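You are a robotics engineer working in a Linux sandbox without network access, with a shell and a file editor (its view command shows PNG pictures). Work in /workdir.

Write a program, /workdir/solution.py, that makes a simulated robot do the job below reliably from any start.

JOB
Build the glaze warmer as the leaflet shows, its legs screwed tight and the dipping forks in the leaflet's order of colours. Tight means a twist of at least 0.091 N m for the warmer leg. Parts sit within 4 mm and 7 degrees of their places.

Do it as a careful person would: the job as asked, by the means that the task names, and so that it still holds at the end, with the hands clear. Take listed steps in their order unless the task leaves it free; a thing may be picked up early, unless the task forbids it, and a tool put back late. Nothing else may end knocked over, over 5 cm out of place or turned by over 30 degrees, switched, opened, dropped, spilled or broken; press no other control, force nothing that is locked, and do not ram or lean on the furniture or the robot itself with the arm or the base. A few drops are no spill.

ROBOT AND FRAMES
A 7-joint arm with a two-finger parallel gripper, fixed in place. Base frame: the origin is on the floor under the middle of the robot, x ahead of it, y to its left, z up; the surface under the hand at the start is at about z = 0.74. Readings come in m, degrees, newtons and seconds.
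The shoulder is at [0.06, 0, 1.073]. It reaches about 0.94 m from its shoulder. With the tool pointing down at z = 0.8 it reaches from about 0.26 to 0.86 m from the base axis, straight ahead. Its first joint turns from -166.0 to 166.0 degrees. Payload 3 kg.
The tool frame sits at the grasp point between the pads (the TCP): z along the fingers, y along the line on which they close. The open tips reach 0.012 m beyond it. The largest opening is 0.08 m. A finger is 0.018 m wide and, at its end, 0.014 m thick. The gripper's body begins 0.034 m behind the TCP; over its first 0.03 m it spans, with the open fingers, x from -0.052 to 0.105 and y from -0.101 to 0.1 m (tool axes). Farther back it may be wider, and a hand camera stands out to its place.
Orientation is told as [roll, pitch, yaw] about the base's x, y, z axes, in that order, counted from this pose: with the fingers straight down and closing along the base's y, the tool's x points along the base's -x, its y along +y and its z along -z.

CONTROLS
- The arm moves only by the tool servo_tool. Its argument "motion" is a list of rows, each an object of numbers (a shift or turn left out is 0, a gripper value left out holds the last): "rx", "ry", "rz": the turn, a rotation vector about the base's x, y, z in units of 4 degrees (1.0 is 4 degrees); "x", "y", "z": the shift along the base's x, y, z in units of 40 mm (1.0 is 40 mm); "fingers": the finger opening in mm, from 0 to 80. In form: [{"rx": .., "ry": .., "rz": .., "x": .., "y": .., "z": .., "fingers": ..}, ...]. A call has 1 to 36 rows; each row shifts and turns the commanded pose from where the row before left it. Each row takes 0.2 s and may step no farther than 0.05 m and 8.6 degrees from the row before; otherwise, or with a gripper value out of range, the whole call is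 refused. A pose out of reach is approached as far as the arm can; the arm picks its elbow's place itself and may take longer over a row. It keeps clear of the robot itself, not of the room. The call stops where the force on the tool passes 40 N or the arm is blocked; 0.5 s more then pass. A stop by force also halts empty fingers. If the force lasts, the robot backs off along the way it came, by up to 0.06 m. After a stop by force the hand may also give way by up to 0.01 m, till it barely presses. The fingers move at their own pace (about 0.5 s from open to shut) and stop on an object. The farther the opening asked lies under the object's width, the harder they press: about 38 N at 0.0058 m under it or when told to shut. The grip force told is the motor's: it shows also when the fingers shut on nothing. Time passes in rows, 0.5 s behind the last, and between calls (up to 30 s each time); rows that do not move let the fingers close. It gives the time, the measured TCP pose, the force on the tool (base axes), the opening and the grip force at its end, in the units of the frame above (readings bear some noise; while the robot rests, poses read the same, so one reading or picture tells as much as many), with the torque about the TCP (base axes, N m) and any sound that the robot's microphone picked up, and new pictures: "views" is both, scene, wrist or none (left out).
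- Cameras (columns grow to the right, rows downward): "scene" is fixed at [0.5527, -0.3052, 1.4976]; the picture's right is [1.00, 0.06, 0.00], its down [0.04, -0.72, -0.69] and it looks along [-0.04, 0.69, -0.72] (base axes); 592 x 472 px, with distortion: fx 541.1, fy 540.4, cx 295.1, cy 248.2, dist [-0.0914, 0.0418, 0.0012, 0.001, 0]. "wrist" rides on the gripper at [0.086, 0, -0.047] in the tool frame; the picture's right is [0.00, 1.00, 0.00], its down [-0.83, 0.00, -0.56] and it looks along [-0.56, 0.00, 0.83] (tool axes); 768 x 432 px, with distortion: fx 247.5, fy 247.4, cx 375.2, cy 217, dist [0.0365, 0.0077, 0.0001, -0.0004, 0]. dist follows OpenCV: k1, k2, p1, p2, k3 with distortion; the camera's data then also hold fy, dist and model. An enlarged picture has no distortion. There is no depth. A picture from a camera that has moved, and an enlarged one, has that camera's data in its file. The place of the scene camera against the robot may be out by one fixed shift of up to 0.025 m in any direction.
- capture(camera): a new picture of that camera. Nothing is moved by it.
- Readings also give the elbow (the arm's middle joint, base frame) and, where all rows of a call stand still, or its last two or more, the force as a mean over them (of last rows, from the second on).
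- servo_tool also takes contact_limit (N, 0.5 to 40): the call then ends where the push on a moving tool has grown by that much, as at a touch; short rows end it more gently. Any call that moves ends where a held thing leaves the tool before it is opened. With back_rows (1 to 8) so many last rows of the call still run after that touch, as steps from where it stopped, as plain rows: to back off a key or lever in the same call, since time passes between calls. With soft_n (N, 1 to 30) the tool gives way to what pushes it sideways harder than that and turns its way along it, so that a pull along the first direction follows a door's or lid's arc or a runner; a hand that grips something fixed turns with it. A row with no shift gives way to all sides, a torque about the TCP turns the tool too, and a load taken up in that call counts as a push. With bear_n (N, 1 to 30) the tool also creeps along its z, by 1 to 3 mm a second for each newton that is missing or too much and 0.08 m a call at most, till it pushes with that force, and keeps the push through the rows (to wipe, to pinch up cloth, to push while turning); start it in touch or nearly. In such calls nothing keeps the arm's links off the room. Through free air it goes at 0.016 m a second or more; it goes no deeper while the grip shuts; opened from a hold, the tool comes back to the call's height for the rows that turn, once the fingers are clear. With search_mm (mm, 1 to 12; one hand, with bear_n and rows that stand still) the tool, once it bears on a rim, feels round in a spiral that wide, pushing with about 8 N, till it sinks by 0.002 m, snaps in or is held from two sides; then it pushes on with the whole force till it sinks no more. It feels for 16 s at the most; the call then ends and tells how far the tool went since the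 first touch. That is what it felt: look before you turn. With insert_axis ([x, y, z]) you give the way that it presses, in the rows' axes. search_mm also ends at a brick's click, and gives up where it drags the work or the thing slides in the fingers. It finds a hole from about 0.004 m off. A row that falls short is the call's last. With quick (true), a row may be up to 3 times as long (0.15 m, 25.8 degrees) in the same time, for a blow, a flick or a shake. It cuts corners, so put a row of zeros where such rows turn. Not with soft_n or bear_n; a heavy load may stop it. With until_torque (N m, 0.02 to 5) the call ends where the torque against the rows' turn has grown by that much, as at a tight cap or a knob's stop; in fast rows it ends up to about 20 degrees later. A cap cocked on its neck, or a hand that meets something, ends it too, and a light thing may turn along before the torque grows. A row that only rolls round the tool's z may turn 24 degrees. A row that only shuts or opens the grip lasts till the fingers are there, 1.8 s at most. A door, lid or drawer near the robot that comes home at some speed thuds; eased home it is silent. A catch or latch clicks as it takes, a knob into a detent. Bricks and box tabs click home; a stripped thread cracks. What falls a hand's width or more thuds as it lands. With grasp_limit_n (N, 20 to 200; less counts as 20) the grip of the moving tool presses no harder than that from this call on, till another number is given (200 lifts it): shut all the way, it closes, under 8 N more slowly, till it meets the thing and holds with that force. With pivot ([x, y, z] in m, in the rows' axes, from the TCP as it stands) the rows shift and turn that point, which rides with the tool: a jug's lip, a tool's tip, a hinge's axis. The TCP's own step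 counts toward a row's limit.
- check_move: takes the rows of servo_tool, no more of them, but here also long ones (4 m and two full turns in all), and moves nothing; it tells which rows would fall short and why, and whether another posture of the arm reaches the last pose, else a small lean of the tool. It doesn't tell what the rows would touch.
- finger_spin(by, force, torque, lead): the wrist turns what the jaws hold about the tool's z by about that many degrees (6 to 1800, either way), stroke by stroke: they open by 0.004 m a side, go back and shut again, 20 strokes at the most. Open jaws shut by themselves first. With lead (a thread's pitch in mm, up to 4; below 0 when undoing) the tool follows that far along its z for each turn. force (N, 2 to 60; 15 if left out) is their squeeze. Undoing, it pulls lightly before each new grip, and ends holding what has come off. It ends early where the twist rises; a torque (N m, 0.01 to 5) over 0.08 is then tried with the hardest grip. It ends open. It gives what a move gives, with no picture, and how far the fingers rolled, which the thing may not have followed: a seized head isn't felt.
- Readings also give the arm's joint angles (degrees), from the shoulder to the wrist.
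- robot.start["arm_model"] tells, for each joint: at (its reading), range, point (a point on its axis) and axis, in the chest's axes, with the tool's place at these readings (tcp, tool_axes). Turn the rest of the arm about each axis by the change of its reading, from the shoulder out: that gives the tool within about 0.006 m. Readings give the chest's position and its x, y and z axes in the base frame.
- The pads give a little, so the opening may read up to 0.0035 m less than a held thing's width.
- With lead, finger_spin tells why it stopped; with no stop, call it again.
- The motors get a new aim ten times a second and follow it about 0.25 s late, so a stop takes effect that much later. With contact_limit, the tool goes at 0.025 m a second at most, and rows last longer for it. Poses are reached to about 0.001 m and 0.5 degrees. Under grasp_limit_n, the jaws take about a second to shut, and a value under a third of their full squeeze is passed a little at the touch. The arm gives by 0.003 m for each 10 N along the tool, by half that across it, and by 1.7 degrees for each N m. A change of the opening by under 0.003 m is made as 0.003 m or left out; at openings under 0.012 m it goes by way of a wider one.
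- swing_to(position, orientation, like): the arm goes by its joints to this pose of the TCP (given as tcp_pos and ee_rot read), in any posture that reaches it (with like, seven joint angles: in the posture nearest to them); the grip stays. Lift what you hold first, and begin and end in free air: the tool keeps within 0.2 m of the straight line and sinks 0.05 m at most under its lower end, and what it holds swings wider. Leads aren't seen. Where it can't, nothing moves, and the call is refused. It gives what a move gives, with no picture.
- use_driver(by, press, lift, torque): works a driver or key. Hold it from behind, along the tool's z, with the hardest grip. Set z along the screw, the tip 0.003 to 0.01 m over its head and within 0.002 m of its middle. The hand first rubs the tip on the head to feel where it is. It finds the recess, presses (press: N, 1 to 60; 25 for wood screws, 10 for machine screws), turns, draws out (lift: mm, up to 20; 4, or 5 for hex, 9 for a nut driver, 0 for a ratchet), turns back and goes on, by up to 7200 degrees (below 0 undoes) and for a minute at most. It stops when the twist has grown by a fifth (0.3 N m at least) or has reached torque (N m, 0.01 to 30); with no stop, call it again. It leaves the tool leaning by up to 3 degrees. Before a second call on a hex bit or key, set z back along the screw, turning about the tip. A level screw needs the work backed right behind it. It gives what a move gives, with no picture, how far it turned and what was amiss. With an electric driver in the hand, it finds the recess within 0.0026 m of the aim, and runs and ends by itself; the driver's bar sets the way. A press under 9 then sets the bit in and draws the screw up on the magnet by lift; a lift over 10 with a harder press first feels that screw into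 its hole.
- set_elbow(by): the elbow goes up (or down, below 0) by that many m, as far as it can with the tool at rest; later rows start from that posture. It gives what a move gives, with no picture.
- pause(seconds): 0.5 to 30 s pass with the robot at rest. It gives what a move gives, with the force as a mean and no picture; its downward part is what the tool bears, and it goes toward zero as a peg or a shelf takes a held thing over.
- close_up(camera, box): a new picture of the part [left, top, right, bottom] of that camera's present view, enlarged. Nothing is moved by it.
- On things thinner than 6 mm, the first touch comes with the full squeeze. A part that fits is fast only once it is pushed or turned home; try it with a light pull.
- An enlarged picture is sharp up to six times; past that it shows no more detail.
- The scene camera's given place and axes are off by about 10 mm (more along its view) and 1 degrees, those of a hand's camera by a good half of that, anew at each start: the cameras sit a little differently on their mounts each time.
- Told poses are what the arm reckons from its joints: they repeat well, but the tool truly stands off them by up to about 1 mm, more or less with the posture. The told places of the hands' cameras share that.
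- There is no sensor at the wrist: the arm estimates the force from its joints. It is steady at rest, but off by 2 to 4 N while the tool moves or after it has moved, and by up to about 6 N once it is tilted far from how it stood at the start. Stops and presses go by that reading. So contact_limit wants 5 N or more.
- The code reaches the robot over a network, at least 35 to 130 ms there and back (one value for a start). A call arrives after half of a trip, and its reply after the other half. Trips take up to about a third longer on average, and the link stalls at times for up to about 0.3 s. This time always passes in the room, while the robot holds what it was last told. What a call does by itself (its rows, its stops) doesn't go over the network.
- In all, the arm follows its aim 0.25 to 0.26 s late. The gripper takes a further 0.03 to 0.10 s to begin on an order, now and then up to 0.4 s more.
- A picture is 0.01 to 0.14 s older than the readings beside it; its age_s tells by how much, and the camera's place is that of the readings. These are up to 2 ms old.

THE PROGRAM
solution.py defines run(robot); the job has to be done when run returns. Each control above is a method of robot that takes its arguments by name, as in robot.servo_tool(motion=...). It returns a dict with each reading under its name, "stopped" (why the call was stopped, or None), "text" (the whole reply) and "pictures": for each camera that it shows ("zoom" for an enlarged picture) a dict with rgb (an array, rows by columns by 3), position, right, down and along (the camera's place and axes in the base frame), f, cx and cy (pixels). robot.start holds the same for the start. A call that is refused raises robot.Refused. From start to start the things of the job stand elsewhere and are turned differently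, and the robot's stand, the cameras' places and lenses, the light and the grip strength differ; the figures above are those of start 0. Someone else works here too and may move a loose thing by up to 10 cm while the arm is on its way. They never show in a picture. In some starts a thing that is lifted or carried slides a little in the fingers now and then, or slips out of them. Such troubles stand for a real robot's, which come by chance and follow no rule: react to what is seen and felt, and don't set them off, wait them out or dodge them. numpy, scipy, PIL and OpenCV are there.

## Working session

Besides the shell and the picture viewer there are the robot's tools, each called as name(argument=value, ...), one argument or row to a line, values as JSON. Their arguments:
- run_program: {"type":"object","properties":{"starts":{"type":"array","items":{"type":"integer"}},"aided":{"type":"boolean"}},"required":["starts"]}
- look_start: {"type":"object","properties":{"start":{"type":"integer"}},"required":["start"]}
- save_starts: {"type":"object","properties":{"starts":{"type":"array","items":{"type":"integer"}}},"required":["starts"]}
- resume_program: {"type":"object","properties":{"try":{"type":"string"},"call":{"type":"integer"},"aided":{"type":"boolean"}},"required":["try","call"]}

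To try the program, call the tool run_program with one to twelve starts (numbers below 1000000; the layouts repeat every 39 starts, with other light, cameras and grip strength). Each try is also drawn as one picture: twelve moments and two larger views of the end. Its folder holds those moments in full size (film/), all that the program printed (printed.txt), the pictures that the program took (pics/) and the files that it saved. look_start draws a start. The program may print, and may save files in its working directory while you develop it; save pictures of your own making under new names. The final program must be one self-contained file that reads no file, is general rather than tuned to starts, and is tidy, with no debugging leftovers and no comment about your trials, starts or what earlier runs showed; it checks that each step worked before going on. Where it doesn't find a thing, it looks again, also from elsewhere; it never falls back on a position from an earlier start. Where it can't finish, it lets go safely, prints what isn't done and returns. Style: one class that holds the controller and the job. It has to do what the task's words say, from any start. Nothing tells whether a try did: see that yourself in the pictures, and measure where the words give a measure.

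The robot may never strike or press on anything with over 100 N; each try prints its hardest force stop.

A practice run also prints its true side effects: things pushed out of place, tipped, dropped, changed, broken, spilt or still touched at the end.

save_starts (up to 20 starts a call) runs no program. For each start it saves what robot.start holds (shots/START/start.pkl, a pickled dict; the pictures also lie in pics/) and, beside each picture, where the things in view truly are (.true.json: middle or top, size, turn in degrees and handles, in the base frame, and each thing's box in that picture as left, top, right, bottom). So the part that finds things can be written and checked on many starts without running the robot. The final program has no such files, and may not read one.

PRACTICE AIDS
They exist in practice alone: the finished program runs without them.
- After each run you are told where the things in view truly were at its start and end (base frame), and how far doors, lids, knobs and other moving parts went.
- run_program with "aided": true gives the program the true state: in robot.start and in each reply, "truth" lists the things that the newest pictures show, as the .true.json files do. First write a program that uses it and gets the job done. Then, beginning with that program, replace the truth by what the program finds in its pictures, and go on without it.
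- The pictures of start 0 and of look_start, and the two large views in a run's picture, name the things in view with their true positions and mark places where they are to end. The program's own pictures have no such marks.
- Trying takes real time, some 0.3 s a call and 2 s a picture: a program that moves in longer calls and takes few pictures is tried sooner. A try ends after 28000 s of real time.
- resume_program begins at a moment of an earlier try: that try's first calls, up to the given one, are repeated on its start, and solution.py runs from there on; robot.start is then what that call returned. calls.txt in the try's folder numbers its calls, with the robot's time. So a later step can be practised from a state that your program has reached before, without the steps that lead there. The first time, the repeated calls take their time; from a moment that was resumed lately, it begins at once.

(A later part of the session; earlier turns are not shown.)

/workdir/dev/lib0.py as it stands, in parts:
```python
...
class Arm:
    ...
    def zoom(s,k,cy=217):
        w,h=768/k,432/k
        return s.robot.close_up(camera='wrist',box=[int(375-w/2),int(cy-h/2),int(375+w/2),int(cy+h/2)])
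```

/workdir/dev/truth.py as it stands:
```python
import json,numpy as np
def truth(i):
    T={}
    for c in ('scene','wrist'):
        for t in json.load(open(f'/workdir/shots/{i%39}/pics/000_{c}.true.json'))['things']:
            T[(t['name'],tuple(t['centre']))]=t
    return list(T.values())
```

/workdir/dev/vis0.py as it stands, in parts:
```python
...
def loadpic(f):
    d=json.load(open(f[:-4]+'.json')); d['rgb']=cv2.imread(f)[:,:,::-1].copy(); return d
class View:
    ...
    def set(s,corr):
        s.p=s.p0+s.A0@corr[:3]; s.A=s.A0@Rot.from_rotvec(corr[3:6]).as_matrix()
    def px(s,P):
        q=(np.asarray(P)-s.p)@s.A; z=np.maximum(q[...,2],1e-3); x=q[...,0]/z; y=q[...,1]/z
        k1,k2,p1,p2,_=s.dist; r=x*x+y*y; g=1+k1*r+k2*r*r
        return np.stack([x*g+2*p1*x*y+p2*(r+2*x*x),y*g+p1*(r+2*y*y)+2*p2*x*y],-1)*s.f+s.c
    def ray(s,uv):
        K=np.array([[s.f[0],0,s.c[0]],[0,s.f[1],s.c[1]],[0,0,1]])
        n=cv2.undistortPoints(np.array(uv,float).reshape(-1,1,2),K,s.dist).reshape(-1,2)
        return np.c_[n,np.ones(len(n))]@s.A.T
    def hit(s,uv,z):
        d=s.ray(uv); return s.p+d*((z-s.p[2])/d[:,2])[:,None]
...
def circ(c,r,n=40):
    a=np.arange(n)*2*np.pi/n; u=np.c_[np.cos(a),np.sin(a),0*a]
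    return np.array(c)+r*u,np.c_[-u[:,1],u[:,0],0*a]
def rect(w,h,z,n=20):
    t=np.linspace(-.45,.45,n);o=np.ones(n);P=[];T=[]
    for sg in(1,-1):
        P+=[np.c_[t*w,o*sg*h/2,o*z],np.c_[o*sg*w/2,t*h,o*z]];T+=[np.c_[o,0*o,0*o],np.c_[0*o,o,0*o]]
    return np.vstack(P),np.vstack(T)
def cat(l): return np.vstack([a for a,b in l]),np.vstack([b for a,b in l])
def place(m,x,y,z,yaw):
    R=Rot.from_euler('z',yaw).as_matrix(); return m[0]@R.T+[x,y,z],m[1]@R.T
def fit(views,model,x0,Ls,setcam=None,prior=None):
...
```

View /workdir/dev/t2.png

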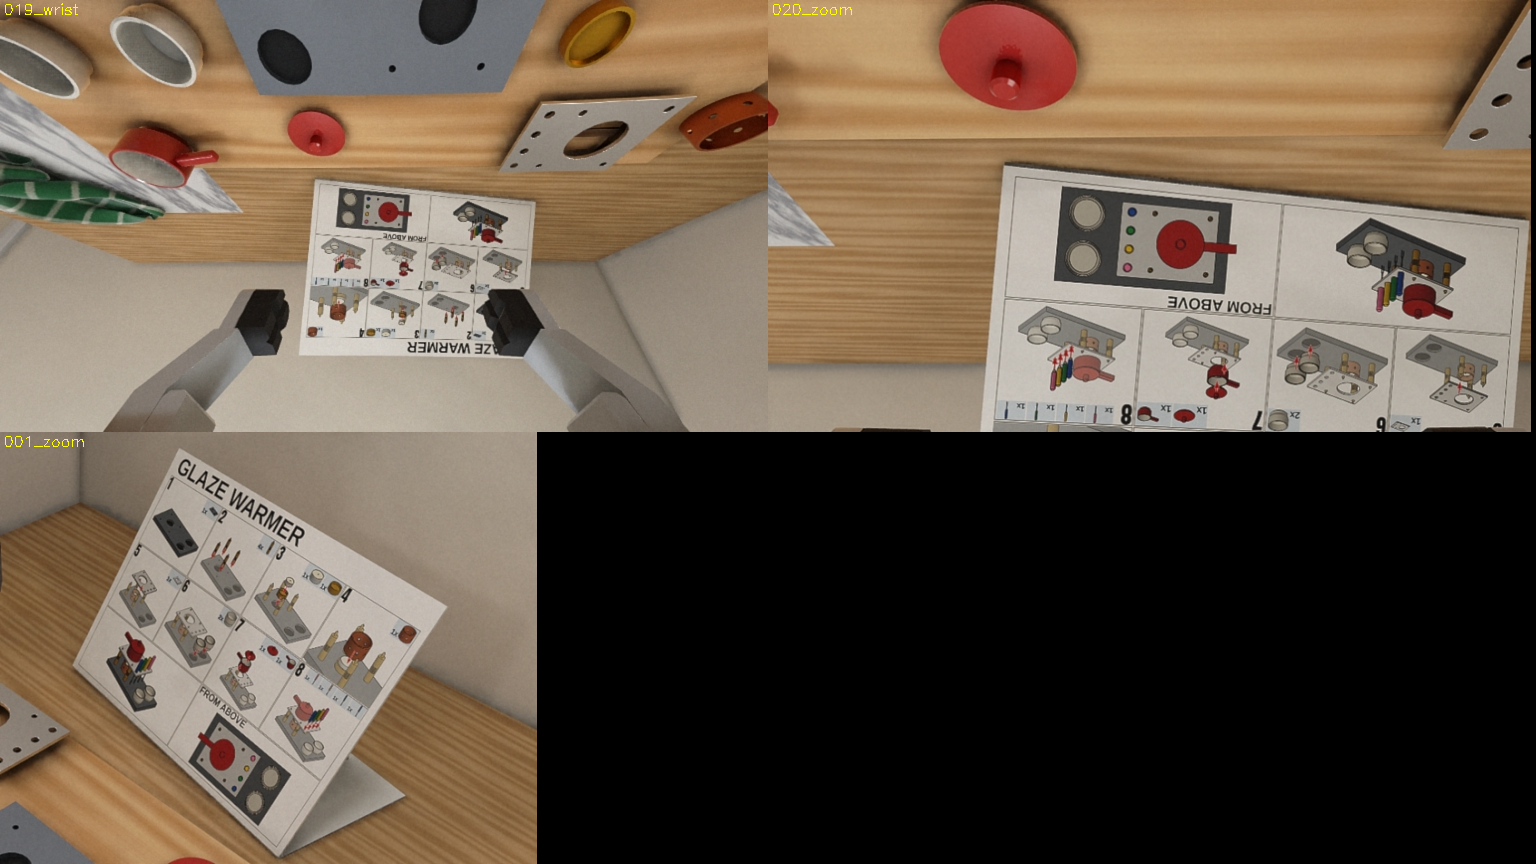

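```bash
cd /workdir/dev; cat > m4.py <<'E'
from vis0 import *
from truth import truth
np.set_printoptions(suppress=True,precision=2,linewidth=150)
D='/workdir/runs/008_start0/pics/'; corr=np.load('corr0.npy')
v=View(loadpic(D+'019_wrist.png'),corr)
b=v.hit([[315,179.5],[535.5,202]],.741); e=b[0]-b[1]; W=np.linalg.norm(e); e/=W; print(b,W,np.degrees(np.arctan2(e[1],e[0])))
d=v.ray([[299.5,355.5]])[0]; t=v.p+d*((b[0]-v.p)@e)/(d@e); u=t-b[0]; H=np.linalg.norm(u); u/=H; print(t,H,np.degrees(np.arccos(u[2])))
n=np.cross(e,u); z=View(loadpic(D+'020_zoom.png'),corr)
for uv in ([412.5,244],[364,212],[362.7,230.5],[361.2,249],[359.6,267.7],[318.5,211.5],[315,259],[388,244]):
    d=z.ray([uv])[0]; q=z.p+d*((b[0]-z.p)@n)/(d@n)-b.mean(0); print(uv,q@e*1000,q@u*1000)
def base(g):
    cx,h,rh,rc,ux,uy,ru=g
    return cat([circ([cx,0,0],rc)]+[circ([cx+a*h,b*h,0],rh,16) for a in(-1,1) for b in(-1,1)]+[circ([ux,b*uy,0],ru) for b in(-1,1)]+[rect(.26,.14,0)])
g0=np.array([-.055,.043,.0033,.0229,.09,.034,.0242]); M=base(g0)
for run,st,idx in [('005',0,slice(0,4))]+[('008',s,sl) for s in (0,1,3,7,9,24) for sl in (slice(0,4),[0,1,2,3,5])]:
    fs=np.array(sorted(glob.glob(f'/workdir/runs/{run}_start{st}/pics/*zoom.png')))[idx]; V=[View(loadpic(str(f))) for f in fs]
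    t=[t for t in truth(st) if t['name']=='warmer base'][0]; x0=[*t['centre'][:2],.766,np.radians(t['yaw'])]
    def sc(x):
        for v in V: v.set(x[4:10])
    x,r=fit(V,lambda x,v:place(M,*x[:4]),x0+[0]*6,[30,25,15,8,6,4,3,3],sc)
    print(st,len(V),(x[:4]-x0)*1000,x[4:]*1000,round(np.median(np.abs(r)),2))
    if len(V)==5 and st<4:
      for v in V:
        def m6(y,v):
            P,T=place(M,*x[:4]); R=Rot.from_rotvec(y[3:]).as_matrix(); return (P-x[:3])@R.T+x[:3]+y[:3],T@R.T
        y,r=fit([v],m6,np.zeros(6),[3,3]); print('    ',y*1000,round(np.median(np.abs(r)),2))
E
python3 m4.py
```

```text
[[0.75 0.41 0.74]
 [0.5  0.75 0.74]] 0.425696840273619 -54.73194674520849
[0.89 0.5  1.  ] 0.31187804522835194 32.2507443327739
[412.5, 244] 79.8169673168466 43.67658691004401
[364, 212] 118.65094349771532 23.15249172548789
[362.7, 230.5] 118.38964532135792 36.983352933540154
[361.2, 249] 118.27745940917518 50.852265934732735
[359.6, 267.7] 118.22658085509023 64.90050686326546
[318.5, 211.5] 152.30728668204773 26.01765604319415
[315, 259] 151.83820348680214 61.23759420982918
[388, 244] 98.45567108995569 45.33509245221499
0 4 [-1.18 -1.68 -0.14  0.9 ] [ -4.03   3.3   -3.26 -10.59  -4.24   0.26] 0.21
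0 4 [-1.19 -1.71  0.24  4.54] [-4.59  4.98 -3.76 -5.9  -2.75 -2.91] 0.23
0 5 [-1.31 -1.73 -0.1  -8.57] [-4.25  3.73 -3.34 -9.55 -4.1   9.68] 0.29
     [ 0.01 -0.09 -0.11  1.29 -0.13 -0.25] 0.14
     [-0.04  0.16 -0.14  3.59  4.58  3.12] 0.15
     [ 0.27 -0.04  0.38  0.88 -3.02  2.66] 0.11
     [ 0.09  0.26 -0.03 -4.53  4.93 -0.48] 0.14
     [ 0.05 -0.34 -0.46  0.86  4.64  0.46] 0.15
1 4 [-1.32  0.24 -0.89 10.11] [  2.02   4.2   -7.82 -14.8    5.01   3.56] 0.18
1 5 [-1.32  0.25 -0.87  5.7 ] [  2.2    4.35  -7.88 -14.38   4.23   7.76] 0.2
     [ 0.11 -0.09  0.2   2.74 -1.11  0.13] 0.14
     [ 0.06  0.1  -0.08  2.34  0.23  0.86] 0.14
     [-0.2   0.12 -0.1  -2.47 -1.93  0.38] 0.14
     [-0.07 -0.06 -0.36 -1.12  4.17 -0.3 ] 0.12
     [ 0.12  0.   -0.31 -0.72  0.38 -0.11] 0.16
3 4 [ 0.27 -0.24 -0.01 -5.79] [ 4.81  4.25  4.81 -0.79  4.04  3.24] 0.24
3 5 [ 0.32 -0.21  0.23 -3.24] [4.79 4.86 4.5  1.12 4.17 0.8 ] 0.24
     [-0.01  0.05 -0.27  1.84 -3.05  0.61] 0.21
     [-0.07 -0.2   0.32  2.09 -1.4   0.03] 0.17
     [-0.2   0.03 -0.01  1.87  0.81 -0.87] 0.15
     [-0.01 -0.18 -0.08  2.51 -2.32 -0.29] 0.15
     [ 0.08  0.13 -0.01  0.83 -1.37  0.01] 0.11
7 4 [ 0.3  -0.26 -0.72  1.77] [-1.59 -0.57 -8.85  3.52 -4.24  8.06] 0.21
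7 5 [ 0.34 -0.27 -0.6  -3.19] [-1.21 -0.19 -9.07  4.58 -5.51 12.72] 0.22
9 4 [-0.45  0.56 -1.01 -1.61] [  2.73   0.21 -10.09 -13.01   1.37 -11.85] 0.16
9 5 [-0.46  0.57 -1.04 -5.18] [  2.86   0.12 -10.05 -13.29   0.87  -8.43] 0.16
24 4 [-0.17 -2.16 -0.37  0.54] [-6.91 -2.04  6.32 11.    8.42 -3.02] 0.2
24 5 [-0.19 -2.16 -0.34 -9.11] [-6.42 -2.09  6.31 10.96  6.71  6.12] 0.23
```

```bash
cd /workdir/dev; cat > m5.py <<'E'
from vis0 import *
from truth import truth
np.set_printoptions(suppress=True,precision=2,linewidth=150)
M=cat([circ([-.055,0,0],.0229)]+[circ([-.055+a*.043,b*.043,0],.0033,16) for a in(-1,1) for b in(-1,1)]+[circ([.09,b*.034,0],.0242) for b in(-1,1)]+[rect(.26,.14,0)])
pr={'candle holder':[(18,21),(10,10)],'tealight':[(16,10)],'wind screen':[(32,25.5)],'glaze pot':[(50,36),(50,28)],'glaze pot lid':[(10,25)],'dip cup':[(34,25.5),(34,15)],'warmer leg':[(76,5.5),(45,2)],'top plate':[(19,38)],'dipping fork':[(110,3)]}
S={}
for st in (0,1,3,7,9,24):
    fs=sorted(glob.glob(f'/workdir/runs/008_start{st}/pics/*zoom.png')); V=[View(loadpic(f)) for f in fs[:7]]
    t=[t for t in truth(st) if t['name']=='warmer base'][0]; x0=[*t['centre'][:2],.766,np.radians(t['yaw'])]
    def sc(x):
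        for v in V: v.set(x[4:10])
    x,r=fit(V[:4],lambda x,v:place(M,*x[:4]),x0+[0]*6,[30,25,15,8,6,4,3,3],sc)
    def col(v,P):
        u=np.round(v.px(P)).astype(int); ok=(u[:,0]>0)&(u[:,0]<767)&(u[:,1]>0)&(u[:,1]<405)
        return v.rgb[u[ok,1],u[ok,0]].astype(float) if ok.all() else np.zeros((0,3))
    refs=[np.median(col(v,place(circ([.025,0,0],.025),*x[:4])[0]),0) for v in V[:4]+[V[5]]]; print(st,np.array(refs).ravel())
    ref=np.mean(refs,0); ref=ref/ref[1]
    S.setdefault('wood',[]).append(col(V[5],place(rect(.3,.19,-.016),*x[:4])[0][::3][:20])/ref)
    for t in truth(st):
        n=t['name']; c=np.array(t['centre'][:2]); a=np.radians(t['yaw'])
        if n=='glaze pot': c=c+.0255*np.array([np.cos(a),np.sin(a)])
        if n=='top plate': c=c-.019*np.array([np.cos(a),np.sin(a)])
        for z,r in pr.get(n,pr['dipping fork'] if 'fork' in n else []):
            for v in V[4:]:
                if np.linalg.norm(v.p[:2]-c)<.33: S.setdefault((n,z,r),[]).append(col(v,circ([*(c+x[:2]-x0[:2]),.75+z/1000],r/1000,16)[0])/ref)
for k,l in S.items():
    c=np.vstack(l)+8; a=np.log(c[:,0]/c[:,1]); b=np.log(c[:,2]/c[:,1]); q=[3,20,50,80,97]
    print(k,np.percentile(a,q),np.percentile(b,q),np.percentile(c.max(1),[3,50,97]).round())
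E
python3 m5.py
```

```text
0 [112.  114.5 118.5 118.  122.  128.  107.  110.  116.   99.  102.  104.5 109.5 112.  119. ]
1 [105.  106.  104.  124.  126.5 127.  119.5 120.5 121.   94.   95.   93.  121.  122.5 122. ]
3 [110.5 111.5 109.5 114.  114.  112.  125.  124.5 123.   97.   97.5  95.5 107.  107.  104. ]
7 [118.5 122.  122.  129.  133.5 135.  128.5 133.  134.  108.  109.5 109.  118.5 122.5 121.5]
9 [ 85.5  96.  101.5  90.  103.  110.   99.5 114.  121.   80.   90.   94.5  87.   98.5 105. ]
24 [105.5 106.  104.  111.  111.  109.  125.  125.  123.   92.5  93.5  92.5 111.5 113.  110.5]
wood [0.23 0.25 0.28 0.31 0.36] [-0.48 -0.45 -0.41 -0.37 -0.33] [ 92. 181. 220.]
('candle holder', 18, 21) [0.12 0.21 0.31 0.35 0.48] [-1.73 -1.32 -1.06 -0.83 -0.59] [106. 176. 269.]
('candle holder', 10, 10) [0.17 0.21 0.33 0.37 0.41] [-1.52 -1.46 -1.39 -1.21 -0.94] [122. 174. 265.]
('tealight', 16, 10) [0.04 0.04 0.05 0.06 0.07] [-0.12 -0.1  -0.09 -0.08 -0.07] [205. 240. 266.]
('wind screen', 32, 25.5) [0.5  0.55 0.59 0.64 0.77] [-0.83 -0.67 -0.61 -0.54 -0.48] [127. 154. 189.]
('top plate', 19, 38) [0.04 0.05 0.06 0.07 0.08] [-0.11 -0.09 -0.08 -0.06 -0.05] [150. 190. 215.]
('glaze pot', 50, 36) [0.2  0.39 0.73 0.97 1.05] [-0.44 -0.32 -0.19 -0.11 -0.03] [130. 168. 223.]
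('glaze pot', 50, 28) [0.04 0.05 0.06 0.06 0.08] [-0.14 -0.12 -0.11 -0.09 -0.07] [120. 155. 190.]
('glaze pot lid', 10, 25) [0.81 0.93 1.06 1.13 1.22] [-0.23 -0.19 -0.16 -0.14 -0.09] [159. 183. 207.]
('dip cup', 34, 25.5) [0.03 0.04 0.06 0.08 0.14] [-0.16 -0.1  -0.08 -0.06 -0.04] [171. 227. 261.]
('dip cup', 34, 15) [0.03 0.04 0.06 0.07 0.08] [-0.16 -0.13 -0.11 -0.09 -0.07] [106. 128. 153.]
('blue dipping fork', 110, 3) [-0.71 -0.68 -0.64 -0.58 -0.39] [0.52 0.63 0.66 0.68 0.69] [132. 144. 151.]
('green dipping fork', 110, 3) [-1.19 -1.06 -0.97 -0.86 -0.42] [-0.85 -0.82 -0.77 -0.65 -0.37] [112. 124. 194.]
('yellow dipping fork', 110, 3) [0.17 0.19 0.21 0.22 0.24] [-2.14 -1.76 -1.69 -1.59 -1.52] [190. 203. 220.]
('pink dipping fork', 110, 3) [0.54 0.56 0.59 0.63 0.65] [0.19 0.2  0.21 0.22 0.24] [200. 209. 222.]
('warmer leg', 76, 5.5) [0.01 0.19 0.32 0.36 0.4 ] [-1.49 -1.4  -1.32 -0.96 -0.22] [118. 170. 270.]
('warmer leg', 45, 2) [0.12 0.26 0.37 0.64 0.77] [-1.87 -1.46 -1.29 -1.   -0.65] [ 66. 133. 266.]
```

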